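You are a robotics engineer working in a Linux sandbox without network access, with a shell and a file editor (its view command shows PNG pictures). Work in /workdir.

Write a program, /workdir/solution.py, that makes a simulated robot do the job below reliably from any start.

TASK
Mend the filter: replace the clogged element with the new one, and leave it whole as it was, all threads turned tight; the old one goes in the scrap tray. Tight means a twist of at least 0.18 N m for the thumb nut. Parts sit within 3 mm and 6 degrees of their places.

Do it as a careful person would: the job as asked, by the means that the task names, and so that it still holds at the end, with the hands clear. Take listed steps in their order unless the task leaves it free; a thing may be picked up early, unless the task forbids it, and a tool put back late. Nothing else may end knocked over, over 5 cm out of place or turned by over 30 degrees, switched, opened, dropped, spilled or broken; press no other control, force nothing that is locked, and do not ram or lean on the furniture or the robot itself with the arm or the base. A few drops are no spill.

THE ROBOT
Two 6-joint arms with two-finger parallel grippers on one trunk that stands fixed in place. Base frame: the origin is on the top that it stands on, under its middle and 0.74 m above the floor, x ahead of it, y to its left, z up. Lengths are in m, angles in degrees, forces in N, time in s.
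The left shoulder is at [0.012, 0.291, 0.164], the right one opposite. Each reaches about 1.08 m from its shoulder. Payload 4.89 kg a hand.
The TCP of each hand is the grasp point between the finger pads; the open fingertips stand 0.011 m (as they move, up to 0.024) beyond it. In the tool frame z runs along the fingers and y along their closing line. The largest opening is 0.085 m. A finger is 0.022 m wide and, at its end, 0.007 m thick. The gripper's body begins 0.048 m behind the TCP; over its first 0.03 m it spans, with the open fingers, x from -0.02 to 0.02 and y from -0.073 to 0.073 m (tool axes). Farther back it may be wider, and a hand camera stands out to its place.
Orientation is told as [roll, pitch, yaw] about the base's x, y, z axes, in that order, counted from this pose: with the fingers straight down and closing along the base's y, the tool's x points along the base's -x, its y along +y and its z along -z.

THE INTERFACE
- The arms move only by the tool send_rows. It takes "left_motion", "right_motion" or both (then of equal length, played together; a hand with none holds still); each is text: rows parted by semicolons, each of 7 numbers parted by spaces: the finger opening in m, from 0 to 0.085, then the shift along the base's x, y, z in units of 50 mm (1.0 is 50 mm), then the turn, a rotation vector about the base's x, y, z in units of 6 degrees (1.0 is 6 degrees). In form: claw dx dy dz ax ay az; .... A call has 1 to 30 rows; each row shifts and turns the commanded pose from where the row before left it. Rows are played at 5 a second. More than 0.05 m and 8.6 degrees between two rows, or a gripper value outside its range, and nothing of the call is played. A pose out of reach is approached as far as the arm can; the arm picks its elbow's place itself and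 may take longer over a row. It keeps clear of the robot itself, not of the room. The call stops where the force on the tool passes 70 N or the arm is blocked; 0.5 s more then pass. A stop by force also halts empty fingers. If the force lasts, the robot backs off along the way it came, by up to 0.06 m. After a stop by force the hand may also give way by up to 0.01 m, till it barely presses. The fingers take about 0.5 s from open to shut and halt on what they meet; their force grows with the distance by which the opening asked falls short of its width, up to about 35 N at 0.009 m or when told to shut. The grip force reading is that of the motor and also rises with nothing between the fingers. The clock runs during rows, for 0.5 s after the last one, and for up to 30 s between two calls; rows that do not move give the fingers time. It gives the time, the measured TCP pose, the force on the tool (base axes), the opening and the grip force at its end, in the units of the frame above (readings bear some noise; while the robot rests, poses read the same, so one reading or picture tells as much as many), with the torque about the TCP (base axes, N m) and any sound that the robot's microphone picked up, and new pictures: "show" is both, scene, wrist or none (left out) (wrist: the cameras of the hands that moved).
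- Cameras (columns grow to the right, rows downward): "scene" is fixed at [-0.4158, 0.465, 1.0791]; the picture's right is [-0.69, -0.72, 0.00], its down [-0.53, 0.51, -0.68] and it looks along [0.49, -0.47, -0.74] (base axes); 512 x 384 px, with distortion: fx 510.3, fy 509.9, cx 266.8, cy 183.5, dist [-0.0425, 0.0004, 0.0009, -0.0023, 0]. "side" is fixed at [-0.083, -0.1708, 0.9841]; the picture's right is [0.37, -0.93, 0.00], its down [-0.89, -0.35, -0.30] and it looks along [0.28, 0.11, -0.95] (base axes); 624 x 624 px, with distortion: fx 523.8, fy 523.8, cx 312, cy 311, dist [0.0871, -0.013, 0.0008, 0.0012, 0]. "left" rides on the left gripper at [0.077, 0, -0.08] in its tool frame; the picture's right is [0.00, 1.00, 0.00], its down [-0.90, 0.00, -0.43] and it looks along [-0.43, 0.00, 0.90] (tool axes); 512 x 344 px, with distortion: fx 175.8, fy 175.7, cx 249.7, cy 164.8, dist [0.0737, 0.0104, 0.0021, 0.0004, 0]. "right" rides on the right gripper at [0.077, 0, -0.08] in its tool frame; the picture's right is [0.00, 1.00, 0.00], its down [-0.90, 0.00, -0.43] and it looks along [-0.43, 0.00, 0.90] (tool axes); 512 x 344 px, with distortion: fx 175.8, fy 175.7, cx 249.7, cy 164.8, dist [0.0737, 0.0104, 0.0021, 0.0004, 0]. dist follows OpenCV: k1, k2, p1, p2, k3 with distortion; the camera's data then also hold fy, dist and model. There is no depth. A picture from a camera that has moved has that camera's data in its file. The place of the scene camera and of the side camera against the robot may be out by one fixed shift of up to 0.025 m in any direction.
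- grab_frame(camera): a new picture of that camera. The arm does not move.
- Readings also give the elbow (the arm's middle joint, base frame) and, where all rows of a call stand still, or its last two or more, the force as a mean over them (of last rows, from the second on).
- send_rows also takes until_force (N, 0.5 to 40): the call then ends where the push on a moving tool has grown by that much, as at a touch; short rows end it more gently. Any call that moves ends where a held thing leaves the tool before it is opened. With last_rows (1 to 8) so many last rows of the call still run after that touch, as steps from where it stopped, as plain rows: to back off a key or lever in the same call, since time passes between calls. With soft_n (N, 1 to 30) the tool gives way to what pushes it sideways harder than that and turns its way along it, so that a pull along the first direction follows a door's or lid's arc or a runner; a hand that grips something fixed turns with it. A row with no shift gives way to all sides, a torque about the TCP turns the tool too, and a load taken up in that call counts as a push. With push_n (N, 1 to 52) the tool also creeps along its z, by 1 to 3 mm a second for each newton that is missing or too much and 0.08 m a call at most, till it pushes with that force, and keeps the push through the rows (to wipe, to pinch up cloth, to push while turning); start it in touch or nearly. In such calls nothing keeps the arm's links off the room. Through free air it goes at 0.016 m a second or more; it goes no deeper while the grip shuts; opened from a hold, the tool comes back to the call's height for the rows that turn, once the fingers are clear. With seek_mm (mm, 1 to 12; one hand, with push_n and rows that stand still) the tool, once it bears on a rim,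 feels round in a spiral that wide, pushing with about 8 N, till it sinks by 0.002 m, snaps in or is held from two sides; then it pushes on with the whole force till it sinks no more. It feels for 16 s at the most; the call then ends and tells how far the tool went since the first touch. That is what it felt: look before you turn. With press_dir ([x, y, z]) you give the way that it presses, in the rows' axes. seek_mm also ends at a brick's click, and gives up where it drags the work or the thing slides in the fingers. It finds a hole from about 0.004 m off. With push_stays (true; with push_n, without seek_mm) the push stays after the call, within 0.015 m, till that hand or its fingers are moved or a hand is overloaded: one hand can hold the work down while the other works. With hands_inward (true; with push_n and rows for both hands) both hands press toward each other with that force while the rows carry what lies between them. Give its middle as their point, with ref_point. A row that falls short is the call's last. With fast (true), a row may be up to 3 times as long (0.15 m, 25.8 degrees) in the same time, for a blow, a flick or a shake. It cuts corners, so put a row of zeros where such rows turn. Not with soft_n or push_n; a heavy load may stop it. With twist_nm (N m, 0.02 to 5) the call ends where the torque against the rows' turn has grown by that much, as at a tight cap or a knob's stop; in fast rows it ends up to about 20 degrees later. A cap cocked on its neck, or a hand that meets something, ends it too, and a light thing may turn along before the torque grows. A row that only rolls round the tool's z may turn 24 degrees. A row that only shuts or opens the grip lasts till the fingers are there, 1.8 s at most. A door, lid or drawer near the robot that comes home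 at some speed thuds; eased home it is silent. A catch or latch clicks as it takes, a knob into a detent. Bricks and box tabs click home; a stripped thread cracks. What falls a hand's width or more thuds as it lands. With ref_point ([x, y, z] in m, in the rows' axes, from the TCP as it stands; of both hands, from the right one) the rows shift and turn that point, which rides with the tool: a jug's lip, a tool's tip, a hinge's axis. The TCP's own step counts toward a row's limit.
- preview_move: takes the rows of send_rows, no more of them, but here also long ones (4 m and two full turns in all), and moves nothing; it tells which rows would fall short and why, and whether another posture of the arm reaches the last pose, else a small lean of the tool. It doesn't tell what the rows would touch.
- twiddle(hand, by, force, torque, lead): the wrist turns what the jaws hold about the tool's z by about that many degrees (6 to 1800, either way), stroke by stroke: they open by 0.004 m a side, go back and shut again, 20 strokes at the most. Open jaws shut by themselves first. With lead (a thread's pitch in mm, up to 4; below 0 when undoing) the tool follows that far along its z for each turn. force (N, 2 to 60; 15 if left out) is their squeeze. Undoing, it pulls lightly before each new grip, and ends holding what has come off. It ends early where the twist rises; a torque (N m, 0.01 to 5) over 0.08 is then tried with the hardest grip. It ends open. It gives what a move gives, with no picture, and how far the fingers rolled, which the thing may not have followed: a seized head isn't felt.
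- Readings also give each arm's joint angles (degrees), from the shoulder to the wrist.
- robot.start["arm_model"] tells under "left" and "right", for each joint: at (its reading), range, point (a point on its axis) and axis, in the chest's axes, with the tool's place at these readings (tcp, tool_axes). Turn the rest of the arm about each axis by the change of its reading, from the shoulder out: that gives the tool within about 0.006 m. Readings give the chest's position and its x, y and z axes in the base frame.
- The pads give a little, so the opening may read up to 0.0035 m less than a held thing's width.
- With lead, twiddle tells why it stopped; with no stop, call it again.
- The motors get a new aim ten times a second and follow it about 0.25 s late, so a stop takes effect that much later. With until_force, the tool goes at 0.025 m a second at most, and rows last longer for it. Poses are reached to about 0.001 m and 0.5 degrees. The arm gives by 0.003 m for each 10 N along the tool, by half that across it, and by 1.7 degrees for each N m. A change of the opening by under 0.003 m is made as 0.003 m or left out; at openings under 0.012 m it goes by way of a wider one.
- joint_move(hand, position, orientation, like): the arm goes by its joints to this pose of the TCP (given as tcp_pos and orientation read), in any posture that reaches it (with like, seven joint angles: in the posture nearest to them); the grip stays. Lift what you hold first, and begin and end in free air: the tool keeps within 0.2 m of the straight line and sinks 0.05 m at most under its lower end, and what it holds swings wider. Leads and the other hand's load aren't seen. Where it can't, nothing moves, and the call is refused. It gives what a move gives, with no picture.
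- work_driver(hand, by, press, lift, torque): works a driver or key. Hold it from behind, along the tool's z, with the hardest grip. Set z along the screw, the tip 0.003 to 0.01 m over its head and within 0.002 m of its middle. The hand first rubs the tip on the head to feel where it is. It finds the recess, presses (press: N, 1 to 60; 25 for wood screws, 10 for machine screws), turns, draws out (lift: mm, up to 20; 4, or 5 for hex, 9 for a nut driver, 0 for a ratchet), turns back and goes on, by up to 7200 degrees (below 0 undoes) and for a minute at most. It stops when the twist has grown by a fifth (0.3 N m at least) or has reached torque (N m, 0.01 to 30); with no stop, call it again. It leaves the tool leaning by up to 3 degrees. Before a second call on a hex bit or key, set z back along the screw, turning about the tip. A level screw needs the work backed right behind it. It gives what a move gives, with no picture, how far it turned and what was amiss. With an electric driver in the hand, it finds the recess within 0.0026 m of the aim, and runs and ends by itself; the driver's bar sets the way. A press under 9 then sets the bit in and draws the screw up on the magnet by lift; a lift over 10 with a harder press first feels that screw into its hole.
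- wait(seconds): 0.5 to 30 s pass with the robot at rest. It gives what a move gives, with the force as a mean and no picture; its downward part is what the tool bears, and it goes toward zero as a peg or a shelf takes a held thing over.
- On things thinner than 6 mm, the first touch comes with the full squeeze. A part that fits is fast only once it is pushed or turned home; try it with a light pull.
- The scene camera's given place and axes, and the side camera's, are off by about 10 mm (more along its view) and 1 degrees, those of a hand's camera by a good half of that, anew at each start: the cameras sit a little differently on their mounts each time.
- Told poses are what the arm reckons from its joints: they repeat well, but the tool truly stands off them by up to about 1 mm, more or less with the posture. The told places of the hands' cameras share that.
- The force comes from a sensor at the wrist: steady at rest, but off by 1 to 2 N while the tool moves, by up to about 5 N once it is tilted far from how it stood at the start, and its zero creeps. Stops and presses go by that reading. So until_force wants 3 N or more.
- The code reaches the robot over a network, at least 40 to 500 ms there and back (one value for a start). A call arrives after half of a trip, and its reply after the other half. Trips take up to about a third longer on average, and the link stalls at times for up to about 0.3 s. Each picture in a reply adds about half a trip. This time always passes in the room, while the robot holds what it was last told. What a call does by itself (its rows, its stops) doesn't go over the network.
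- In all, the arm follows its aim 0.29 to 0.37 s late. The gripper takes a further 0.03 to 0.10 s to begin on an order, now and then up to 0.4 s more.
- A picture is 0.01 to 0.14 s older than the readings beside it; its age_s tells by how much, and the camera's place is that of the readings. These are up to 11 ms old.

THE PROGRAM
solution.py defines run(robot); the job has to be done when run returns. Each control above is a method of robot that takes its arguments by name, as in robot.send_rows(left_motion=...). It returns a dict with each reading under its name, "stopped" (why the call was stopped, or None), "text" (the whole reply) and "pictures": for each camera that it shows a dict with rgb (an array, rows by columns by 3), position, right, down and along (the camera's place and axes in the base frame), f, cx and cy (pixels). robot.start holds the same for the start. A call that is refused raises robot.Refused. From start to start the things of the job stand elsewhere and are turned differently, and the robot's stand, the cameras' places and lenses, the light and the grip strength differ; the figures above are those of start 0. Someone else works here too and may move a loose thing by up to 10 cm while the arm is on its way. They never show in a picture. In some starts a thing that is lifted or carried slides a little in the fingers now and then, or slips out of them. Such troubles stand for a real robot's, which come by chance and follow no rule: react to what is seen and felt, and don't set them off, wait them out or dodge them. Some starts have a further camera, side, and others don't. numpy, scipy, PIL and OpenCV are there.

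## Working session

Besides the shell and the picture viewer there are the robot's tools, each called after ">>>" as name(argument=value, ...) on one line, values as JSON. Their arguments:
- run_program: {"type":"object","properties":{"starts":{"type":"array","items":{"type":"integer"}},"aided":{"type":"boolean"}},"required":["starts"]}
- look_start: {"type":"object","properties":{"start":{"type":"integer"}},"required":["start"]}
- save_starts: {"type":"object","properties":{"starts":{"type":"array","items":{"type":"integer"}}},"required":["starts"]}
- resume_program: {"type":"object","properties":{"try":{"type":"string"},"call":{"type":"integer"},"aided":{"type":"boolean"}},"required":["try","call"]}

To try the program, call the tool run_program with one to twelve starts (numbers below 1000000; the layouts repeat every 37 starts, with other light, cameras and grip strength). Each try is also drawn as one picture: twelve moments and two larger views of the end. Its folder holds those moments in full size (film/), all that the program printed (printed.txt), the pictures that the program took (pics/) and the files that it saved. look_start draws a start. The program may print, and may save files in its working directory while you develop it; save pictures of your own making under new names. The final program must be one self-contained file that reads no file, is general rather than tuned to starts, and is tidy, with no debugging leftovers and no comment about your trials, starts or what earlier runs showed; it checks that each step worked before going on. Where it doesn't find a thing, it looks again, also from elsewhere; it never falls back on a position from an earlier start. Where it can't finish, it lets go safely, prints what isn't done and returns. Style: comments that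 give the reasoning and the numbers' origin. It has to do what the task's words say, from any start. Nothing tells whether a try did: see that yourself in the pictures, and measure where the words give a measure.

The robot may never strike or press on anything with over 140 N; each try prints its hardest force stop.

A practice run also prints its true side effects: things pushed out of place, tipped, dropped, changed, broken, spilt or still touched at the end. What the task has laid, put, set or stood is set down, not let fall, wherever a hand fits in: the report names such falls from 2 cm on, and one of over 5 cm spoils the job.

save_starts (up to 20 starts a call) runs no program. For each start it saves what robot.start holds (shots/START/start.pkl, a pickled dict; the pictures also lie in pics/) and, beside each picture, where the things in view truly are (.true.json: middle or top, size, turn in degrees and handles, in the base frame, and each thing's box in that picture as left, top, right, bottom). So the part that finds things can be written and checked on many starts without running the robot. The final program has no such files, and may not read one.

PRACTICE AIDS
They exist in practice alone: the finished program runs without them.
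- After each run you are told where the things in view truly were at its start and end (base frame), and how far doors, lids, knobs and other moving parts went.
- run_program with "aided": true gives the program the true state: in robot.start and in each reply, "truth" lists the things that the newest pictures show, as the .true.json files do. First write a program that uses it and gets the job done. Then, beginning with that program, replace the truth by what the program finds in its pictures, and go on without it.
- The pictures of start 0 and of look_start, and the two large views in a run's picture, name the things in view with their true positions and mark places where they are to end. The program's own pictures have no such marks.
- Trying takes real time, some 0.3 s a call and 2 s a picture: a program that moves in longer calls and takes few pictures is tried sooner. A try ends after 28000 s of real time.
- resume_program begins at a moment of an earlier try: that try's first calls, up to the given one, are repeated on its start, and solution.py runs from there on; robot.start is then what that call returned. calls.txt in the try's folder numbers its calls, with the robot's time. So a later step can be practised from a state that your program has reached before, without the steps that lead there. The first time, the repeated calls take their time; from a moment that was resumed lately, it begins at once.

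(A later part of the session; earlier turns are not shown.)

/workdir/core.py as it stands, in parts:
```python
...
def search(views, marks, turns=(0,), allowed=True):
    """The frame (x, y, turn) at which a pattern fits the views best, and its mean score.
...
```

```bash
cd /workdir; cat src/c_hand.py; sed -n 1,360p src/d_job.py
```

```text
# ---------------------------------------------------------------------------------------------
# One arm
# ---------------------------------------------------------------------------------------------


class Unfinished(Exception):
    """The job cannot go on."""


class Mishap(Unfinished):
    """A step went wrong, but may be tried again once its part has been found."""


class Hand:
    """Drives one arm to absolute poses, and keeps its latest readings."""

    def __init__(self, robot, name):
        self.robot, self.name = robot, name
        self.side = 1 if name == 'left' else -1
        self.note(robot.start)
        self.aim = self.pose.copy()     # the commanded pose, from which rows count
        self.grip = 0.085               # the opening asked
        self.pitch = 0.0                # as last asked; a stop leaves the aim a little tilted
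        self.load = None
        self.camera = Camera()

    def note(self, reply):
        self.pose = np.r_[reply[f'{self.name}_tcp_pos'], reply[f'{self.name}_orientation']]
        # Yaw is told within one turn; the first and last joints say which turn it is.
        joints = reply[f'{self.name}_joint angles']
        self.pose[5] += 360 * round((self.side * (joints[6] - joints[0]) - self.pose[5]) / 360)
        self.force = np.array(reply[f'{self.name}_wrist_force'])
        self.twist = reply[f'{self.name}_torque'][2]
        self.opening = reply[f'{self.name}_opening']

    def rows(self, path, step, turn):
        rows = []
        for a, b in zip(path, path[1:]):
            spin = Rotation.from_matrix(tool_axes(b) @ tool_axes(a).T).magnitude()
            spin = max(np.degrees(spin), abs(b[5] - a[5]))
            count = max(np.linalg.norm(b[:3] - a[:3]) / step, spin / turn, 1)
            poses = np.linspace(a, b, int(np.ceil(count - 1e-6)) + 1)
            for p, q in zip(poses, poses[1:]):
                twist = Rotation.from_matrix(tool_axes(q) @ tool_axes(p).T).as_rotvec(degrees=True)
                values = [self.grip, *(q[:3] - p[:3]) / 0.05, *twist / 6]
                rows.append(' '.join(f'{value:.5f}' for value in values))
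        return rows

    def move(self, *path, grip=None, step=0.04, turn=8, still=0, free=True, **options):
        """Go through the poses. Returns why the move was stopped, or None.

        `free` says that nothing holds the tool off its aim at the end.
        """
        if grip is not None:
            self.grip = grip
        if path:
            self.pitch = path[-1][4]
        path = [self.aim, *(path or [self.aim])]
        path += path[-1:] * still
        rows = self.rows(path, step, turn)
        for first in range(0, len(rows), 30):
            motion = {f'{self.name}_motion': ';'.join(rows[first:first + 30])}
            reply = self.robot.send_rows(**motion, **options)
            self.note(reply)
            if reply['stopped']:
                break
        error = self.pose - path[-1]
        dev_move(self, reply, path[-1], options)
        short = np.abs(error[:3]).max() > (0.004 if free else 0.012) or abs(error[5]) > 8
        why = reply['stopped'] or ('it fell short' if short else None)
        # After a stop or a push the robot takes the pose that it has come to as its new aim.
        self.aim = (self.pose if why or 'push_n' in options else path[-1]).copy()
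        if free and not why:
            # Its aim also drifts a little; part of the error is only the joints' dead band.
            self.aim[:3] += error[:3] - 0.6 * np.clip(error[:3], -0.001, 0.001)
            self.aim[3:] += np.where(np.abs(error[3:]) > 0.7, error[3:], 0)
        # The fingers are asked to shut 8 mm past a load, so they tell when it has gone.
        if self.load and (self.opening < self.grip + 0.003 or 'left the tool' in reply['text']):
            part, self.load = self.load.part, None
            raise Mishap(f'the {part.name} has left the fingers')
        return why

    def go(self, *path, **options):
        """A move through free air, which has to arrive."""
        why = self.move(*path, **options)
        if why and np.linalg.norm(self.pose[:3] - path[-1][:3]) < 0.015:
            why = self.move(path[-1], still=1)
        if why:
            raise Mishap(f'the {self.name} arm did not get where it was sent: {why}')

    def lower(self, pose, force=4):
        """Go down gently to a pose, or to a touch before that. Returns whether it touched."""
        step = 0.002 if self.aim[2] - pose[2] < 0.035 else 0.004
        return self.move(pose, step=step, until_force=force) is not None

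    def at(self, xy=None, z=None, yaw=None):
        """The present aim with the given parts replaced."""
        return pose_at(self.aim[:2] if xy is None else xy, self.aim[2] if z is None else z,
                       self.aim[5] if yaw is None else yaw, self.pitch)

        self.move(grip=min(opening, 0.085), free=False)

    def look(self):
        reply = self.robot.grab_frame(camera=self.name)
        dev_truth(reply)
        view = View(self.camera, reply['pictures'][self.name])
        for *point, radius in np.concatenate(finger_balls(self.opening)):
            middle = self.pose[:3] + tool_axes(self.pose) @ point
            view.blank(view.clear, circle(middle, middle - view.position, radius + 0.004))
        dev_view(view, reply)
        return view

    def reaches(self, pose):
        """Whether the robot, which knows its own links best, can get round its mast to a pose."""
        ahead = [pose_at([0.17, end[1]], 0.2, end[5]) for end in (self.aim, pose)]
        rows = ';'.join(self.rows([self.aim, *ahead, lifted(pose, 0.05), pose], 0.2, 60))
        return 'fall short' not in self.robot.preview_move(**{f'{self.name}_motion': rows})['text']


# ---------------------------------------------------------------------------------------------
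# Both arms at the bench: getting about, and knowing where things are
# ---------------------------------------------------------------------------------------------

LOOK_OVER = 0.05    # from this far above a hold the fingers are clear and do not hide the part
PEEP = 0.056        # the opening at which the camera sees any part between the fingers
OVERLOOKS = 0, 0.14, -0.14      # the y from which to look over the bench, and round the mast
YAWS = np.arange(-60, 251, 10)  # those of the right hand; the left hand's are their mirror image


class Worker:
    """Works with one arm at a time: the bench is too narrow for two."""

    def __init__(self, robot):
        self.hands = [Hand(robot, 'left'), Hand(robot, 'right')]
        self.bench = Bench()
        self.hand = None        # the arm at work; the other one is swung aside
        self.views = []         # those of the untouched bench
        self.first_looks = {}   # by (hand, y): the pose and the view of overlook()
        self.bare = None        # the cells of the grid that are fit to stand a part on

    def other(self, hand):
        return self.hands[hand is self.hands[0]]

    def room(self, hand, poses, opening, load=None, ignore=()):
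        """Clearance at the poses, with the other arm out of the way."""
        other = self.other(hand)
        aside = other.pose if self.hand is hand else self.way_aside(other)[-1]
        return self.bench.clearance(hand.side, poses, opening, aside, load, ignore)

    def room_down(self, hand, poses, load, ignore=()):
        """Clearance for coming straight down to each pose, to take or leave this load there."""
        columns = np.concatenate([lifted(poses, up) for up in np.linspace(0, LOOK_OVER, 4)])
        ignore = [load.part, 'bench', *ignore]
        return self.room(hand, columns, load.width + FINGER_ROOM, None, ignore).reshape(4, -1).min(0)

    def best_pose(self, hand, load, xy, ignore=()):
        """The pose with most room in which this load rests at xy, and that room."""
        pitch, _, next_hold = load.way_up()
        poses = np.array([pose_at(xy, 0, -hand.side * yaw, pitch) for yaw in YAWS])
        axes = tool_axes(poses)
        poses[:, :3] -= axes @ load.lie[:3]
        poses[:, 2] += rest_height(load.part, axes @ load.lie[3:])
        poses[:, 2] = np.maximum(poses[:, 2], tip_drop(load.width, pitch))
        poses[:, 2] += self.bench.floor(load.part, xy)
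        room = self.room_down(hand, poses, load, ignore)
        if next_hold:
            again = np.array([pose_at(xy, load.part.radius + 0.012, yaw + next_hold[1], next_hold[0])
                              for yaw in poses[:, 5]])
            room = np.minimum(room, self.room_down(hand, again, load))
        # Near 140 degrees the camera points away from both the mast and the leaflet.
        best = np.argmax(np.minimum(room, AMPLE) - 5e-5 * np.abs(YAWS - 140))
        return poses[best], room[best]

    @staticmethod
    def lookout(hand, yaw=90):
        """High over the bench, between the mast and the leaflet."""
        return pose_at([0.19, hand.side * 0.17], 0.36, -hand.side * yaw)

    def way_aside(self, hand):
        """Poses that swing an arm outward about its foot, as far as the leaflet lets it.

        Its shoulder then no longer hangs over the bench. The hand stays close in while it passes
        the wall, and then stretches out so that the elbow does not lean back over the work.
        """
        foot = SHOULDER[:2] * [1, hand.side]
        bearings = np.arange(-54, 91, 12)
        radii = np.interp(bearings, [-54, -30, 20, 70], [0.32, 0.3, 0.3, 0.45])
        heights = np.interp(bearings, [-54, 0], [0.4, 0.5])
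        way = np.array([pose_at(foot + r * heading(hand.side * a), z, hand.side * (a - 36))
                        for a, r, z in zip(bearings, radii, heights)])
        room = self.bench.clearance(hand.side, way, 0.085, self.lookout(self.other(hand)))
        return way[:max(1, np.cumprod(room > 0.015).sum())]

    def use(self, hand):
        """Let this arm work, with the other one swung aside."""
        if self.hand is hand:
            return
        idle = self.other(hand)
        if self.hand:
            self.travel(self.lookout(idle))
        idle.go(*self.way_aside(idle))
        if self.hand:
            hand.go(*self.way_aside(hand)[::-1], self.lookout(hand))
        self.hand = hand

    def travel(self, goal):
        """Go to a pose by the shortest way that has room."""
        hand = self.hand
        start = hand.at()
        ends = self.room(hand, [start, goal], hand.opening, hand.load)
        margin = CARRY if hand.load else AMPLE

        def spare(poses):
            """The room beyond what is wanted; near its ends a way has no more than they have."""
            room = self.room(hand, poses, hand.opening, hand.load)
            wanted = [room_there + 0.1 * np.linalg.norm(poses[:, :2] - end[:2], axis=1)
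                      for room_there, end in zip(ends, (start, goal))]
            return room - np.clip(np.minimum(*wanted), SCANT, margin) + 0.002

        def way(corners, low):
            """A way past these corners: as low as there is room for, or else level and high."""
            levels = (min if low else max)(start[2], goal[2]) + 0.3 * np.linspace(0, 1, 13) ** 2
            levels = np.unique(np.r_[levels, max(start[2], goal[2])])
            track = between(*np.array(corners) * [1, 1, 0, 1, 1, 1])
            table = np.repeat(track[:, None], len(levels), 1)
            table[..., 2] = levels
            spares = np.minimum(spare(table.reshape(-1, 6)), 0).reshape(len(track), -1)
            heights = levels[np.argmax(spares - 0.001 * levels, 1)]
            heights[[0, -1]] = np.maximum(heights[[0, -1]], [start[2], goal[2]])
            track[:, 2] = ndimage.maximum_filter1d(heights, 3) if low else heights.max()
            return [start, *track, goal]

        yaws = [(start[5] + goal[5]) / 2, -hand.side * 140, -hand.side * 190]
        vias = [pose_at([x, y], 0, yaw) for x in (0.11, 0.16, 0.21)
                for y in np.arange(-0.2, 0.21, 0.1) for yaw in yaws]
        vias.sort(key=lambda via: sum(np.hypot(*(via - end)[:2]) for end in (start, goal)))
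        routes = [[]] + [[via] for via in vias]
        if start[4] or goal[4]:     # a leaning hand gets past things best by standing up first
            first, last = (pose_at(end, 0, end[5]) for end in (start, goal))
            routes = [each for via in routes for each in ([first, *via, last], via)]
        best, best_cost = None, np.inf
        # An empty hand stays up if it can. A load is kept low, so that it has not far to fall.
        for low, route in itertools.product([True] if hand.load else [False, True], routes):
            path = np.array(way([start, *route, goal], low))
            climb = path[:, 2].max() - max(start[2], goal[2])
            cost = climb + 100 * max(0, -0.001 - spare(between(*path)).min())
            if cost < best_cost:
                best, best_cost = path, cost
            if cost < (0.02 if hand.load else 0.08):
                break
        least = self.room(hand, between(*best), hand.opening, hand.load).min()
        if least < min(SCANT, ends.min() - 0.001):
            self.shun(goal)
            raise Mishap(f'the {hand.name} arm has no clear way to {goal[:3].round(3)}')
        dbg('  travel', mm(ends), mm(best_cost), mm(least), [mm(p[:3]) for p in bends(best)])
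        hand.go(*bends(best)[1:], step=0.02 if hand.load else 0.04, still=1)

    def shun(self, place):
        """Stand no more parts round this place."""
        self.bare &= np.linalg.norm(GRID - place[:2], axis=-1) > 0.04

    # ----- finding things -----

    def survey(self):
        """Find the leaflet, the filter, the tray and the new element from high up."""
        # The arm that is nearer to the middle makes way first; each begins by backing off the wall.
        for hand in sorted(self.hands, key=lambda hand: hand.side * hand.pose[1]):
            up = hand.at(hand.aim[:2] - [0.03, 0], max(0.36, hand.aim[2]))
            hand.go(up, self.lookout(hand, 170), still=1)
            self.views.append(hand.look())
            hand.go(self.lookout(hand), turn=20, still=1)
        self.views += [hand.look() for hand in self.hands]
        missing = self.recognise()
        for yaw in (130, 50):
            if missing:
                for hand in self.hands:
                    hand.go(self.lookout(hand, yaw), still=1)
                    self.views.append(hand.look())
                    hand.go(self.lookout(hand))
                missing = self.recognise()
        if missing:
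            raise Unfinished(f'cannot see the {" or the ".join(missing)}')
        self.bare = bare_bench(self.views)

    def recognise(self):
        """Enter what the views show on the bench; returns the names of what they do not show."""
        bench = self.bench
        bench.card, card = find_card(self.views)
        bench.plate, plate = find_filter(self.views, bench.card)
        bench.tray, tray = find_tray(self.views, bench.card)
        place, element = find_element(self.views, bench.card)
        bench.lies[NEW] = standing(NEW, place[:2])
        self.place_filter(bench.stud)
        # Each least fit lies between that of the thing, half hidden, and that of a look-alike.
        fits = {'leaflet': card > 0.18, 'filter': plate > 0.19, 'scrap tray': tray > 0.25,
                NEW.name: element > 0.2}
        say('survey', bench.card.round(3), bench.plate.round(3), bench.tray.round(3), place.round(3), np.round([card, plate, tray, element], 2))
        return [name for name, seen in fits.items() if not seen]

    def place_filter(self, xy):
        self.bench.plate[:2] = xy
        self.bench.lies.update({part: standing(part, xy, part.home) for part in STACK})

    def look_round(self, xy, z, count):
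        """Pictures of a place from several sides, taken at height z or as little above as can be."""
        hand = self.hand
        hand.set_grip(PEEP)
        yaws = sorted(-hand.side * np.arange(70, 231, 10), reverse=abs(hand.aim[5]) > 150)
        for rise in np.arange(0, 0.2, 0.01):
            poses = np.array([pose_at(xy, z + rise, yaw) for yaw in yaws])
            poses = poses[self.room(hand, poses, hand.opening) > 0.01]
            if len(poses) > 4:
                break
        else:
            return []
        views = []
        for pose in poses[::-hand.side][np.linspace(0, len(poses) - 1, count).astype(int)]:
            self.travel(pose)
            views.append(hand.look())
        return views

    def calibrate_camera(self):
        """Fit the camera's seat, and with it the places of filter and leaflet; returns success."""
        bench, sightings = self.bench, []
        for rise, count in ((0.1, 2), (0.04, 3)):
            for view in self.look_round(bench.stud, NUT.home + rise, count):
                found, fit = find_rims(view, FILTER_RIMS, NUT.home, bench.stud, 0.025)
                dbg('  sight', mm(found), round(fit, 2))
                if fit > 0.35:
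                    sightings.append((view, found))
        if len(sightings) < 3:
            return False
        self.place_filter(calibrate(sightings, bench.stud))
        say('calibrated', self.hand.name, mm(bench.stud), mm(self.hand.camera.mount[:3]))
        views = [view for view in self.views if view.camera is self.hand.camera]
        views += [view for view, _ in sightings]
        bench.card = find_card(views)[0]
        bench.plate[2] = find_filter(views, bench.card)[0][2]
        return True

    def overlook(self, y=0.0):
        """A picture of the whole bench from high up, compared with the first one from there."""
        hand = self.hand
        pose, first = self.first_looks.get((hand, y), (None, None))
        if pose is None:
            poses = np.array([pose_at([x, y], z, -hand.side * yaw) for z in (0.28, 0.32, 0.36)
                              for x in (0.16, 0.19) for yaw in (180, 165, 150)])
            pose = poses[np.minimum(self.room(hand, poses, 0.085), AMPLE).argmax()]
        self.travel(pose)
        view = hand.look()
        view.compare(first or view)
        self.first_looks[hand, y] = pose, first or view
        return view

    def follow_tray(self, view):
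        """Take note if the tray has been moved; returns whether it has."""
        bench = self.bench
        tray, fit = find_tray([view], bench.card)
        nearby = np.linalg.norm(GRID - bench.tray[:2], axis=-1) < 0.008
        moved = fit > max(0.4, find_tray([view], bench.card, nearby)[1] + 0.15)
        say('tray', moved, mm(tray[:2] - bench.tray[:2]), round(fit, 2))
        if moved:
            bench.tray = tray
        return moved

    def review(self):
        """Take note of loose things that someone has moved, so as to keep clear of them."""
        view, bench = self.overlook(), self.bench
        self.follow_tray(view)
        for part, lie in bench.lies.items():
            likeness = Likeness(view, part, view.beside(bench.card))
            if bench.on_stud(lie) or best_lie([likeness], lie[None], bench)[1] > SURE[part]:
                continue
            found, fit = find_part(view, part, bench)
            say('review', part.name, mm(lie[:2]), found is not None and mm(found[:2]), round(fit, 2))
            # A part that is merely hidden fits nowhere; a moved one stands within 0.1 on the bench.
            if (fit > SURE[part] and np.linalg.norm(found[:2] - lie[:2]) < 0.12
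                    and abs(found[5]) > 0.9 and not bench.floor(part, found[:2])):
                lie[:2] = found[:2]

    def sight(self, part):
        """Hover over a part that stands on the bench and find its exact place."""
        hand, lie = self.hand, self.bench.lies[part]
        for _ in range(3):
            pose, _ = self.best_pose(hand, Load.by_top(part), lie[:2])
            self.travel(pose_at(lie, top_of(part, lie) + LOOK_OVER, pose[5]))
            found, fit = find_rims(hand.look(), RIMS[part], top_of(part, lie), lie[:2], 0.025)
            say('sight', part.name, mm(found), mm(found - lie[:2]), round(fit, 2))
            if fit < 0.4:
                break
            shift, lie[:2] = np.linalg.norm(found - lie[:2]), found
            if shift < 0.006:
                return
        raise Mishap(f'the {part.name} does not stand where it should')

    def examine(self, part, xy):
        """Look closely for a part round a place; enters its lie and returns True if it is there."""
        z = self.bench.floor(part, xy) + max(part.height, 2 * part.radius) + 0.04
        poses = np.array([pose_at(xy, z + 0.04, yaw) for yaw in range(-250, 251, 10)])
        hand = self.choose(lambda hand: self.room(hand, poses, PEEP).max())
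        if hand is None:
            return False
        self.use(hand)
        views = self.look_round(xy, z, 3)
        if not views:
            return False
        lie, fit = find_near(views, part, xy, self.bench)
        say('examine', part.name, mm(xy), mm(lie[:3]), lie[3:].round(2), round(fit, 2))
        dev_examine(self, part, xy, views)
        if fit < SURE[part]:
            return False
        if lie[5] > 0.97 and not self.bench.on_stud(lie):
            lie = standing(part, lie[:2], self.bench.floor(part, lie[:2]) + part.height)
        self.bench.lies[part] = lie
        return True

    def find(self, part, xy):
        """Look for a part: first where it was last, then all over, from several places."""
        self.bench.lies.pop(part, None)
        if self.examine(part, xy):
            return
        refuted = [xy]
        for y in OVERLOOKS * 3:
            view = self.overlook(y)
            lie, fit = find_part(view, part, self.bench, refuted)
            say('search', part.name, self.hand.name, y, lie is not None and mm(lie[:3]), round(fit, 2))
            dev_examine(self, part, xy, [view], 'over')
            if fit > 0.3:
                if self.examine(part, lie[:2]):
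                    return
                refuted.append(lie[:2])
        raise Unfinished(f'the {part.name} is nowhere to be seen')

    def choose(self, room_of, first=None):
        """The first choice or the arm at work if it has room, else whichever has more, or None."""
        first = first or self.hand
        if room_of(first) > 0.01:
            return first
        hand = max(self.hands, key=room_of)
        return hand if room_of(hand) > SCANT else None


# ---------------------------------------------------------------------------------------------
# The job
# ---------------------------------------------------------------------------------------------

THREAD = 0.001      # the stud's pitch
HOME = 0.002        # a part counts as home this near; whatever it can catch on holds it 4 mm up


class Job(Worker):
    def __init__(self, robot):
        super().__init__(robot)
        self.main = None    # the arm that takes the filter apart and puts it together
        self.whole = None   # the height at which the nut's top was felt at first

    # ----- choosing places -----

    def stud_pose(self, hand, part):
        return self.best_pose(hand, Load.by_top(part), self.bench.stud, ['filter'])

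    def free_spot(self, hand, load):
        """The pose that stands this load on the bare place nearest to the filter, or None."""
        bench = self.bench
        cells = GRID[::3, ::3][self.bare[::3, ::3]]
        cells = cells[(cells[:, 0] > 0) & (np.abs(cells[:, 1]) < 0.3) & ~bench.in_tray(cells)]
        cells = cells[bench.distance(raised(cells, 0.01), [load.part]) > load.part.radius + 0.025]
        for part, lie in bench.lies.items():    # leave room for the fingers round the others
            if part is not load.part and not bench.on_stud(lie):
                cells = cells[np.linalg.norm(cells - lie[:2], axis=1) > 0.08]
        cells = cells[np.argsort(np.linalg.norm(cells - bench.stud, axis=1))]
        best, best_room = None, 0.008
        for xy in cells[:150]:
            pose, room = self.best_pose(hand, load, xy)
            if room > best_room:
                best, best_room = pose, room
            if room > 0.02:
```

```bash
cd /workdir; sed -n 361,760p src/d_job.py; cat src/e_dev.py; cat f_carry.py rs.sh
```

```text
                break
        return best

    def tray_pose(self, hand):
        """The best pose for standing the old element in the tray, 12 mm off its walls; the room."""
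        slack = TRAY - TRAY_WALL - OLD.radius - 0.012
        spots = out_of(np.r_[[[0, 0]], outline(slack, 2)], self.bench.tray)
        ways = [self.best_pose(hand, Load.by_top(OLD), xy, ['tray']) for xy in spots]
        return max(ways, key=lambda way: min(way[1], 0.015))

    def take_pose(self, hand, part):
        lie = self.bench.lies[part]
        if self.bench.on_stud(lie):
            return self.stud_pose(hand, part)
        return self.best_pose(hand, Load.by_top(part), lie[:2])

    def choose_main(self):
        """The arm that can lay the three parts aside and leaves the least to the other."""
        def merit(hand):
            lies, laid = dict(self.bench.lies), 0
            rooms = [self.tray_pose(hand)[1], self.take_pose(hand, NEW)[1]]
            for part in (NUT, BOWL, SEAT):
                pose = self.free_spot(hand, Load.by_top(part))
                if pose is not None:
                    self.bench.lies[part] = standing(part, pose[:2])
                    laid += 1
            self.bench.lies = lies
            say('merit', hand.name, laid, mm(rooms))
            return laid, sum(room > 0.01 for room in rooms), min(rooms)
        return max(self.hands, key=merit)

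    # ----- taking -----

    def grasp(self, pose, load):
        """Come down round a part, from just above it, and shut the fingers on it."""
        hand, part = self.hand, load.part
        clear = min(part.bite + 0.006, hand.aim[2] - pose[2]) if not pose[4] else 0.03
        hand.go(lifted(pose, clear))
        if hand.lower(pose, force=6):
            raise Mishap(f'the fingers met something on the way down to the {part.name}')
        # The seat may be caught by its flange or by its narrower top.
        least = min(load.width, part.width)
        hand.set_grip(least - 0.008)
        if not least - 0.004 < hand.opening < load.width + 0.003:
            hand.set_grip(max(load.width, hand.opening) + FINGER_ROOM)
            raise Mishap(f'the fingers did not find the {part.name}')
        hand.load = Load(part, hand.opening, load.lie)
        del self.bench.lies[part]

    def lift(self):
        """Lift the load clear of the bench or of the stud."""
        hand, part = self.hand, self.hand.load.part
        if np.linalg.norm(hand.pose[:2] - self.bench.stud) > 0.008 or hand.pitch:
            hand.go(lifted(hand.at(), CARRY), step=0.01, still=1)
            return
        z = max(hand.aim[2], grip_height(part, STUD_TOP + CARRY + part.height))
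        if hand.move(hand.at(self.bench.stud, z), step=0.005, until_force=15, still=1):
            self.release()
            raise Mishap(f'the {part.name} does not come off the stud')

    def plan_right(self, part):
        """Ways to take a part and stand it up, the best first, as (hand, hold, load, place)."""
        lie = self.bench.lies[part]
        ways, places = [], {}
        for pose, load, cost in holds(part, lie, lie[2] - rest_height(part, lie[3:])):
            for hand in self.hands:
                if YAWS[0] <= -hand.side * pose[5] <= YAWS[-1]:
                    room = self.room_down(hand, pose[None], load)[0]
                    if room > 0:    # the fingers come down by touch; each mm is worth 3 degrees
                        extra = 5 * (hand is not self.hand) - 3000 * min(room, 0.012)
                        ways.append((cost + extra, hand, pose, load))
        for _, hand, pose, load in sorted(ways, key=lambda way: way[0]):
            kind = hand, *load.way_up()[::2]
            if places.get(kind, True) is not None:  # where one such load has no place, none has
                places[kind] = self.free_spot(hand, load)
            if places[kind] is not None:
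                yield hand, pose, load, places[kind]

    def set_right(self, part):
        """Take a part that lies over, or in a tight place, aslant and stand it in the open.

        The wrist turns it by a right angle at most; one that is upside down needs this twice.
        """
        for hand, pose, load, place in itertools.islice(self.plan_right(part), 10):
            self.use(hand)
            say('set right', part.name, hand.name, mm(pose[:3]), pose[3:].round(), load.width, np.round(load.way_up()[:2]), mm(place[:3]), place[3:].round())
            if hand.reaches(pose) and hand.reaches(place):
                hand.set_grip(load.width + FINGER_ROOM)
                self.travel(lifted(pose, LOOK_OVER))
                self.grasp(pose, load)
                self.lift()
                self.travel(lifted(place, CARRY))
                self.set_down(place)
                return self.find(part, self.bench.lies[part][:2])
        raise Mishap(f'neither arm can get at the {part.name}')

    def fetch(self, part, room_at_goal):
        """Take a part by its top, from wherever it is, with an arm that has room for it."""
        self.review()
        first = self.hand if part in (OLD, NEW) else self.main
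        for _ in range(8):
            if self.bench.lies[part][5] > 0.97:
                rooms = {hand: self.take_pose(hand, part)[1] for hand in self.hands}
                hand = (self.choose(lambda hand: min(rooms[hand], room_at_goal(hand)), first)
                        or self.choose(rooms.get))
                if hand:
                    break
            self.set_right(part)
        else:
            raise Unfinished(f'the {part.name} cannot be stood upright')
        self.use(hand)
        hand.set_grip(part.width + FINGER_ROOM)
        lie = self.bench.lies[part]
        if part is NUT and self.bench.on_stud(lie):
            self.unscrew(top_of(NUT, lie))
        else:
            if not self.bench.on_stud(lie):
                self.sight(part)
            pose, _ = self.take_pose(hand, part)
            pose[2] = grip_height(part, top_of(part, lie))
            if self.bench.on_stud(lie):
                self.travel(lifted(pose, LOOK_OVER))
            else:
                pose[5] = hand.aim[5]
            self.grasp(pose, Load.by_top(part))
        self.lift()
        dev_event(self, 'lifted', part)

    # ----- putting -----

    def release(self):
        """Let go of the load, which is then taken to stand there, and go straight up."""
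        hand, load = self.hand, self.hand.load
        xy = (hand.pose[:3] + tool_axes(hand.pose) @ load.lie[:3])[:2]
        top = self.bench.floor(load.part, xy) + load.part.height
        self.bench.lies[load.part], hand.load = standing(load.part, xy, top), None
        hand.set_grip(max(load.width, load.part.width) + FINGER_ROOM)
        hand.go(lifted(hand.at(), LOOK_OVER), step=0.015, still=1)

    def set_down(self, pose):
        """Lower the load to this pose, and let go only once it is felt to stand."""
        hand, part = self.hand, self.hand.load.part
        dev_event(self, 'above', part)
        touched = hand.lower(lifted(pose, -0.008))
        say('stand', part.name, touched, mm(hand.pose[2] - pose[2]))
        # It may have slid in the fingers, but not by more than they had of it.
        if not touched or hand.pose[2] - pose[2] > part.bite + 0.002:
            self.shun(pose)
            raise Mishap(f'the {part.name} was not felt to stand')
        self.release()

    def lay_aside(self):
        pose = self.free_spot(self.hand, self.hand.load)
        if pose is None:
            raise Unfinished(f'there is no free place for the {self.hand.load.part.name}')
        self.travel(lifted(pose, CARRY))
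        self.set_down(pose)

    def put_on_stud(self, top):
        """Lower the load over the stud until its top is down at this height."""
        hand, part, stud = self.hand, self.hand.load.part, self.bench.stud
        pose, room = self.stud_pose(hand, part)
        if room < SCANT:
            raise Mishap(f'the {hand.name} arm has no room at the filter')
        self.travel(pose_at(stud, grip_height(part, STUD_TOP + CARRY + part.height), pose[5]))
        dev_event(self, 'over stud', part)
        z = grip_height(part, top)
        hand.lower(hand.at(stud, z - 0.005))
        say('on stud', part.name, mm(hand.pose[2] - z), mm(hand.pose[:2] - stud))
        if hand.pose[2] > z + HOME:     # it bears on the stud's tip or on a rim
            hand.move(still=5, free=False, push_n=6, seek_mm=4)
            say('sought', part.name, mm(hand.pose[2] - z), mm(hand.pose[:2] - stud))
        if hand.pose[2] > z + HOME:     # it is on the stud, but caught on a step
            hand.move(*[hand.at(stud + off) for off in ring(0.0015, 8)] * 2, hand.at(stud),
                      free=False, push_n=4)
            say('wiggled', part.name, mm(hand.pose[2] - z), mm(hand.pose[:2] - stud))
        if hand.pose[2] > z + HOME:
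            raise Mishap(f'the {part.name} does not go home')

    # ----- the nut -----

    def stroke_ends(self):
        """The yaws between which the fingers can turn the nut: (lower, higher)."""
        yaws = np.sort(-self.hand.side * np.arange(50, 231, 5))
        poses = [pose_at(self.bench.stud, grip_height(NUT, NUT.home), yaw) for yaw in yaws]
        room = self.room(self.hand, poses, NUT.width + 0.01, ignore=['filter'])
        runs, _ = ndimage.label(room > min(0.012, 0.4 * room.max()))
        if not runs.any():
            raise Unfinished('there is no room to turn the nut')
        yaws = yaws[runs == np.bincount(runs[runs > 0]).argmax()]
        middle = (yaws[0] + yaws[-1]) / 2
        return max(yaws[0], middle - 72), min(yaws[-1], middle + 72)

    def feel_top(self):
        """Touch the nut's top with the nearly shut fingers; returns the TCP's height there."""
        hand, z = self.hand, NUT.home + tip_reach(0.012)
        hand.set_grip(0.012)
        self.travel(pose_at(self.bench.stud, z + 0.012, np.mean(self.stroke_ends())))
        touched = hand.lower(hand.at(self.bench.stud, z - 0.004))
        felt = hand.pose[2]
        hand.go(hand.at(z=z + 0.012))
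        if not touched:
            raise Unfinished('the nut is not felt on the filter')
        say('top', mm(felt - z))
        return felt

    def regrip(self, z, yaw):
        """Let go of the nut, swing back to this yaw and take it again."""
        hand = self.hand
        load, hand.load = hand.load, None
        hand.set_grip(NUT.width + 0.01)
        hand.go(pose_at(self.bench.stud, z, yaw), turn=24)
        hand.load = load
        hand.set_grip(NUT.width - 0.012)

    def stroke(self, z, yaw, **options):
        """Turn the held nut to this yaw. The nut draws the hand toward the stud's true axis."""
        hand, start = self.hand, self.hand.pose[:2]
        why = hand.move(pose_at(self.bench.stud, z, yaw), turn=24, free=False, **options)
        self.bench.plate[:2] += 0.3 * ((start + hand.pose[:2]) / 2 - self.bench.stud)
        return why

    def nut_is_free(self):
        """Pull by 3.5 mm, which is some 10 N if the thread holds, and see if the hand rises."""
        hand = self.hand
        z, before = hand.aim[2], hand.pose[2]
        hand.move(hand.at(z=z + 0.0035), still=1, free=False)
        if hand.pose[2] - before > 0.0018 and hand.force[2] > -3:
            return True
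        hand.move(hand.at(z=z), free=False)
        return False

    def unscrew(self, top):
        """Take the nut, whose top is at this height, and turn it until it is off its thread."""
        low, high = self.stroke_ends()
        home, z = grip_height(NUT, NUT.home), grip_height(NUT, top)
        self.hand.set_grip(NUT.width + 0.01)
        self.travel(pose_at(self.bench.stud, z + 0.022, low))
        self.grasp(pose_at(self.bench.stud, z, low), Load.by_top(NUT))
        for _ in range(int(12 * 360 / (high - low))):
            z = min(z + (high - low) / 360 * THREAD, home + 0.011)
            self.stroke(z, high)
            # The stud reaches some 6 mm up into the nut.
            if z > home + 0.005 and self.nut_is_free():
                say('free after', round((z - home) / THREAD, 2), mm(self.bench.stud))
                return
            self.regrip(z, low)
        raise Unfinished('the nut does not come off')

    def tighten(self, z, yaw):
        """Turn on in small steps; returns whether the nut then holds 1.5 times the twist asked."""
        hand = self.hand
        self.regrip(z, yaw)
        idle, most = hand.twist, 0
        for step in range(1, 13):
            hand.move(hand.at(yaw=yaw - 3 * step), free=False)
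            most = max(most, hand.twist - idle)
            if most > 0.4:      # near what the pads can pass on
                break
        say('tighten', 3 * step, round(most, 2), round(idle, 2))
        return most > 1.5 * TIGHT

    def screw_down(self):
        """Run the nut down from the start of its thread, pressing lightly, and tighten it."""
        hand, (low, high) = self.hand, self.stroke_ends()
        home, z = grip_height(NUT, NUT.home), self.hand.pose[2]
        for _ in range(int(12 * 360 / (high - low))):
            z = max(home, z - (hand.aim[5] - low) / 360 * THREAD)
            if self.stroke(z - 0.0005, low, twist_nm=0.12) and self.tighten(z, high):
                return
            self.regrip(z, high)
        raise Mishap('the nut does not get tight')

    # ----- the steps -----

    def take_off(self, part):
        self.fetch(part, lambda hand: AMPLE)
        self.lay_aside()
        self.sight(part)

    def is_scrapped(self):
        """Whether the old element is down inside the tray."""
        lie = self.bench.lies[OLD]
        return self.bench.in_tray(lie, 0.01) and lie[2] < TRAY_FLOOR + OLD.height / 2 + 0.005

    def scrap(self, part):
        if self.is_scrapped():
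            return
        self.fetch(part, lambda hand: self.tray_pose(hand)[1])
        for _ in range(3):
            pose, room = self.tray_pose(self.hand)
            if room < SCANT:
                raise Mishap(f'the {self.hand.name} arm has no room at the tray')
            self.travel(lifted(pose, TRAY_RIM - TRAY_FLOOR + CARRY))
            if not self.follow_tray(self.hand.look()):
                break
        self.set_down(pose)
        self.sight(part)
        self.follow_tray(self.hand.look())
        if not self.is_scrapped():
            raise Mishap(f'the {part.name} is not in the tray')

    def fit(self, part):
        self.fetch(part, lambda hand: self.stud_pose(hand, part)[1])
        if part is NUT:
            self.put_on_stud(NUT.home + 0.007)      # where its thread starts
            self.screw_down()
        else:
            self.put_on_stud(part.home)
        self.release()
        # If anything in the stack were missing or askew, the nut would stand at another height.
        if part is NUT and abs(self.feel_top() - self.whole) > HOME:
            raise Mishap('the nut does not sit as it did')

    def recover(self, part):
        """Get the hand empty and clear, and find out where the part is."""
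        hand = self.hand
        if hand.load:   # a fresh hold mends a part that has slid or tilted in the fingers
            self.lift()
            self.lay_aside()
        else:
            hand.go(lifted(hand.at(), LOOK_OVER), step=0.015, still=5)
        self.find(part, self.bench.lies.get(part, hand.pose)[:2])

    def persist(self, step, part):
        """Do a step, and take it up again from wherever a mishap leaves its part."""
        trouble = None
        for _ in range(6):
            try:
                if trouble:
                    self.recover(part)
                return step(part)
            except Mishap as mishap:
                trouble = mishap
                print(f'Trying again: {mishap}.')
                say('MISHAP', mishap)
        raise Unfinished(trouble)

    def prepare(self):
        """Find everything, and measure the filter while it is still whole."""
        self.survey()
        self.main = self.choose_main()
        for hand in (self.other(self.main), self.main):
            self.use(hand)
            calibrated = self.calibrate_camera() or self.calibrate_camera()
            for y in OVERLOOKS:
                self.overlook(y)
        if not calibrated:
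            raise Unfinished('the top of the filter cannot be made out')
        self.whole = self.feel_top()

    def leave(self):
        """Put down whatever is held, and take the hand up and away."""
        hand = self.hand
        if hand and hand.load:
            with contextlib.suppress(Unfinished):
                self.lift()
                self.lay_aside()
        if hand and hand.load:
            with contextlib.suppress(Unfinished):
                hand.lower(hand.at(z=0.01))
                self.release()
        if hand:
            hand.move(lifted(hand.at(), 0.02), still=1)
            self.travel(self.lookout(hand))


def run(robot):
    job = Job(robot)
    steps = [('take off', job.take_off, part) for part in (NUT, BOWL, SEAT)]
    steps += [('scrap', job.scrap, OLD)]
    steps += [('fit', job.fit, part) for part in (NEW, SEAT, BOWL, NUT)]
    try:
        job.prepare()
        while steps:
            job.persist(*steps[0][1:])
            del steps[0]
        print('Done: the filter is whole, its nut is tight and the old element is in the tray.')
    except (Unfinished, robot.Refused) as why:
        left = ', '.join(f'{verb} the {part.name}' for verb, _, part in steps)
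        print(f'Stopped: {why}. Not done: {left}.')
    finally:
        with contextlib.suppress(Unfinished, robot.Refused):
            job.leave()
        dev_save()


LOG = open('log.txt', 'w')
def say(*a):
    print(*a, file=LOG, flush=True)
def dbg(*a):
    print(*a, file=LOG, flush=True)
def mm(v): return np.round(np.asarray(v) * 1000, 1).tolist()
NAMES = {'thumb nut': NUT, 'filter bowl': BOWL, 'spring seat': SEAT, 'new element': NEW, 'clogged element': OLD}
def dev_truth(reply):
    for t in reply.get('truth', []):
        if t['name'] in NAMES:
            dbg('        true', t['name'], t.get('centre'), t.get('yaw'), t.get('tilt'))
def dev_move(h, rd, goal, options):
    ex = [l[:150] for l in rd['text'].split('\n') if not l.startswith(('t:', 'left_', 'right_', 'chest', 'head pan', 'left joints', 'right joints'))]
    dbg('   ', h.name[0], rd['t'], mm(h.pose[:3]), h.pose[3:].round(1).tolist(), 'err', mm((h.pose - goal)[:3]), 'F', h.force.tolist(), 'Tz', rd[h.name + '_torque'][2], 'op', h.opening, options or '', *ex)
    if rd['stopped'] and not ('until_force' in options or 'twist_nm' in options or 'seek_mm' in options) or 'heard' in rd['text']:
        print('   !', rd['t'], mm(h.pose[:3]), *ex)

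import pickle, copy
SHOTS = []
def dev_view(view, reply):
    view.truth = reply.get('truth')
def dev_examine(job, part, xy, views, kind='close'):
    b = job.bench
    SHOTS.append(dict(kind=kind, part=part.name, xy=xy.copy(), bare=job.bare, card=b.card, tray=b.tray, plate=b.plate.copy(), lies={p.name: l.copy() for p, l in b.lies.items()},
                      views=[dict(picture=v.picture, mount=v.camera.mount.copy(), grey=v.camera.grey, clear=v.clear, changed=v.changed, truth=v.truth) for v in views]))
import os
FAULTS = None   # set by a test build
def dev_event(job, what, part):
    if not FAULTS:
        return
    faults = FAULTS.get((what, part.name))
    if not faults:
        return
    fault = faults.pop(0)
    hand = job.hand
    say('FAULT', what, part.name, fault); print('FAULT', what, part.name, fault)
    if fault[0] == 'aside':
        hand.go(hand.at(hand.aim[:2] + fault[1]), still=1)
    if fault[0] == 'tilt':
        here = hand.at()
        poses = [pose_at(here[:2], here[2] + up, yaw, fault[1]) for up in (0.0, 0.01, 0.02, 0.03, 0.05) for yaw in -hand.side * np.arange(60, 241, 20)]
        room = np.minimum(job.room(hand, poses, hand.opening, hand.load), 0.012)
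        job.travel(poses[room.argmax()])
    hand.robot.send_rows(**{hand.name + '_motion': f'{min(hand.opening + 0.008, 0.085)} 0 0 0 0 0 0;' * 4 + f'{min(hand.opening + 0.008, 0.085)} 0 0 0 0 0 0'})
    hand.set_grip(hand.grip)
def dev_save():
    pickle.dump(SHOTS, open('shots.pkl', 'wb'))

_r = np.random.default_rng(int(os.getcwd().split('start')[-1]) + SEED)
_go, _drops = Hand.go, {}
def _faulty(self, *path, **options):
    if self.load and options.get('step') == 0.02 and _drops.get(self.load.part, 0) < 2 and _r.random() < RATE:
        _drops[self.load.part] = _drops.get(self.load.part, 0) + 1
        poses = between(self.aim, *path)
        _go(self, *bends(poses[:_r.integers(2, len(poses) + 1)])[1:], step=0.02)
        say('FAULT', self.load.part.name, mm(self.pose[:3])); print('FAULT', self.load.part.name, mm(self.pose[:3]))
        self.robot.send_rows(**{self.name + '_motion': ';'.join([f'{min(self.opening + 0.008, 0.085)} 0 0 0 0 0 0'] * 5)})
        self.set_grip(self.grip)
    return _go(self, *path, **options)
Hand.go = _faulty
#!/bin/bash
# recovery summary: only the tail of failed runs
for d in /workdir/runs/$1*; do if ! grep -q "^Done" $d/printed.txt; then echo "== $(basename $d)"; grep -h "^FAULT\|^MISHAP\|^examine\|^search\|^set right\|^review\|^wiggled\|^tray True\|^stand" $d/log.txt | uniq | tail -${2:-12} | cut -c1-130; fi; done
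```

```bash
cd /workdir; grep -n "FAULT\|MISHAP\|^examine\|^sight\|true spring" runs/032_start32/log.txt | tail -24 | cut -c1-170; echo; grep -B4 "MISHAP the fingers did not find the spring" runs/032_start32/log.txt | head -12 | cut -c1-200; echo; cat runs/03[0-2]*/log.txt | grep "^examine" | python3 -c "
import sys,re,numpy as np
v=[]
for l in sys.stdin:
    m=re.search(r'\] \[\s*([-\d.]+)\s+([-\d.]+)\s+([-\d.]+)\s*\] ([-\d.]+)$',l.strip())
    if m:
        a=[float(x) for x in m.groups()]
        if a[2]>0.9 and a[3]>0.55: v.append((l.split()[1],round(np.degrees(np.arcsin(min(1,np.hypot(a[0],a[1])))))))
import collections
for k in set(x for x,_ in v): print(k,sorted(t for x,t in v if x==k))
"
```

```text
714:        true spring seat [0.199, 0.14, 0.009] 148.0 13
721:        true spring seat [0.199, 0.14, 0.009] 148.0 13
728:        true spring seat [0.199, 0.14, 0.009] 148.0 13
732:examine spring seat [198.3, 140.4] [199.2, 140.2, 10.1] [0.23 0.04 0.97] 0.88
736:        true spring seat [0.199, 0.14, 0.009] 148.0 13
745:        true spring seat [0.199, 0.14, 0.009] 148.0 13
749:sight spring seat [198.5, 139.9] [-0.7, -0.3] 0.92
754:MISHAP the fingers did not find the spring seat
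760:        true spring seat [0.199, 0.14, 0.009] 148.0 13
767:        true spring seat [0.199, 0.14, 0.009] 148.0 13
774:        true spring seat [0.199, 0.14, 0.009] 148.0 13
778:examine spring seat [198.5, 139.9] [198.9, 139.9, 9.5] [0.23 0.06 0.97] 0.88
782:        true spring seat [0.199, 0.14, 0.009] 148.0 13
791:        true spring seat [0.199, 0.14, 0.009] 148.0 13
795:sight spring seat [198.3, 139.9] [-0.6, 0.0] 0.93
800:MISHAP the fingers did not find the spring seat
806:        true spring seat [0.199, 0.139, 0.009] 147.0 13
813:        true spring seat [0.199, 0.139, 0.009] 147.0 13
820:        true spring seat [0.199, 0.139, 0.009] 147.0 13
824:examine spring seat [198.3, 139.9] [199.2, 139.0, 9.8] [0.22 0.05 0.97] 0.88
828:        true spring seat [0.199, 0.139, 0.009] 147.0 13
837:        true spring seat [0.199, 0.139, 0.009] 147.0 13
841:sight spring seat [198.5, 139.3] [-0.7, 0.3] 0.92
846:MISHAP the fingers did not find the spring seat

    l 625.6 [198.0, 140.7, 42.8] [-0.2, 0.0, -169.9] err [-0.1, 0.2, 0.5] F [-0.3, 0.2, -0.7] Tz 0.0 op 0.0373 
    l 627.9 [198.7, 140.6, 28.5] [-0.1, 0.0, -169.9] err [0.6, 0.1, 0.2] F [-0.6, 0.2, -0.1] Tz 0.0 op 0.0373 {'until_force': 6}
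    l 629.0 [198.7, 140.5, 28.7] [-0.1, 0.0, -169.9] err [0.4, -0.1, 0.3] F [-0.1, 0.3, 0.3] Tz 0.01 op 0.0289 
    l 630.1 [198.6, 140.6, 28.0] [-0.1, 0.0, -169.9] err [0.3, 0.0, -0.4] F [-0.6, -0.2, 0.2] Tz 0.0 op 0.0464 
MISHAP the fingers did not find the spring seat
--
    l 653.9 [198.4, 140.4, 42.6] [-0.1, -0.1, -170.1] err [0.1, 0.0, 0.3] F [-0.5, -0.4, 0.2] Tz 0.01 op 0.0365 
    l 656.2 [198.6, 140.1, 28.1] [0.0, -0.1, -170.1] err [0.3, -0.3, -0.2] F [-0.2, 0.2, 0.1] Tz 0.01 op 0.0365 {'until_force': 6}
    l 657.3 [198.6, 140.1, 28.2] [0.0, -0.1, -170.1] err [0.2, -0.2, -0.0] F [-0.3, 0.0, 0.2] Tz 0.0 op 0.0292 
    l 658.5 [198.6, 140.1, 28.1] [0.0, -0.1, -170.1] err [0.2, -0.2, -0.1] F [-0.2, -0.1, -0.2] Tz 0.0 op 0.0467 
MISHAP the fingers did not find the spring seat
--

bowl [0, 1, 1, 1, 1, 1]
new [1, 1]
spring [1, 1, 1, 1, 2, 2, 2, 2, 3, 4, 12, 13, 14, 14, 14, 16, 19]
thumb [1, 2, 2, 5, 5, 5, 6, 7, 7, 8, 9, 9]
clogged [1, 2, 3, 6]
```

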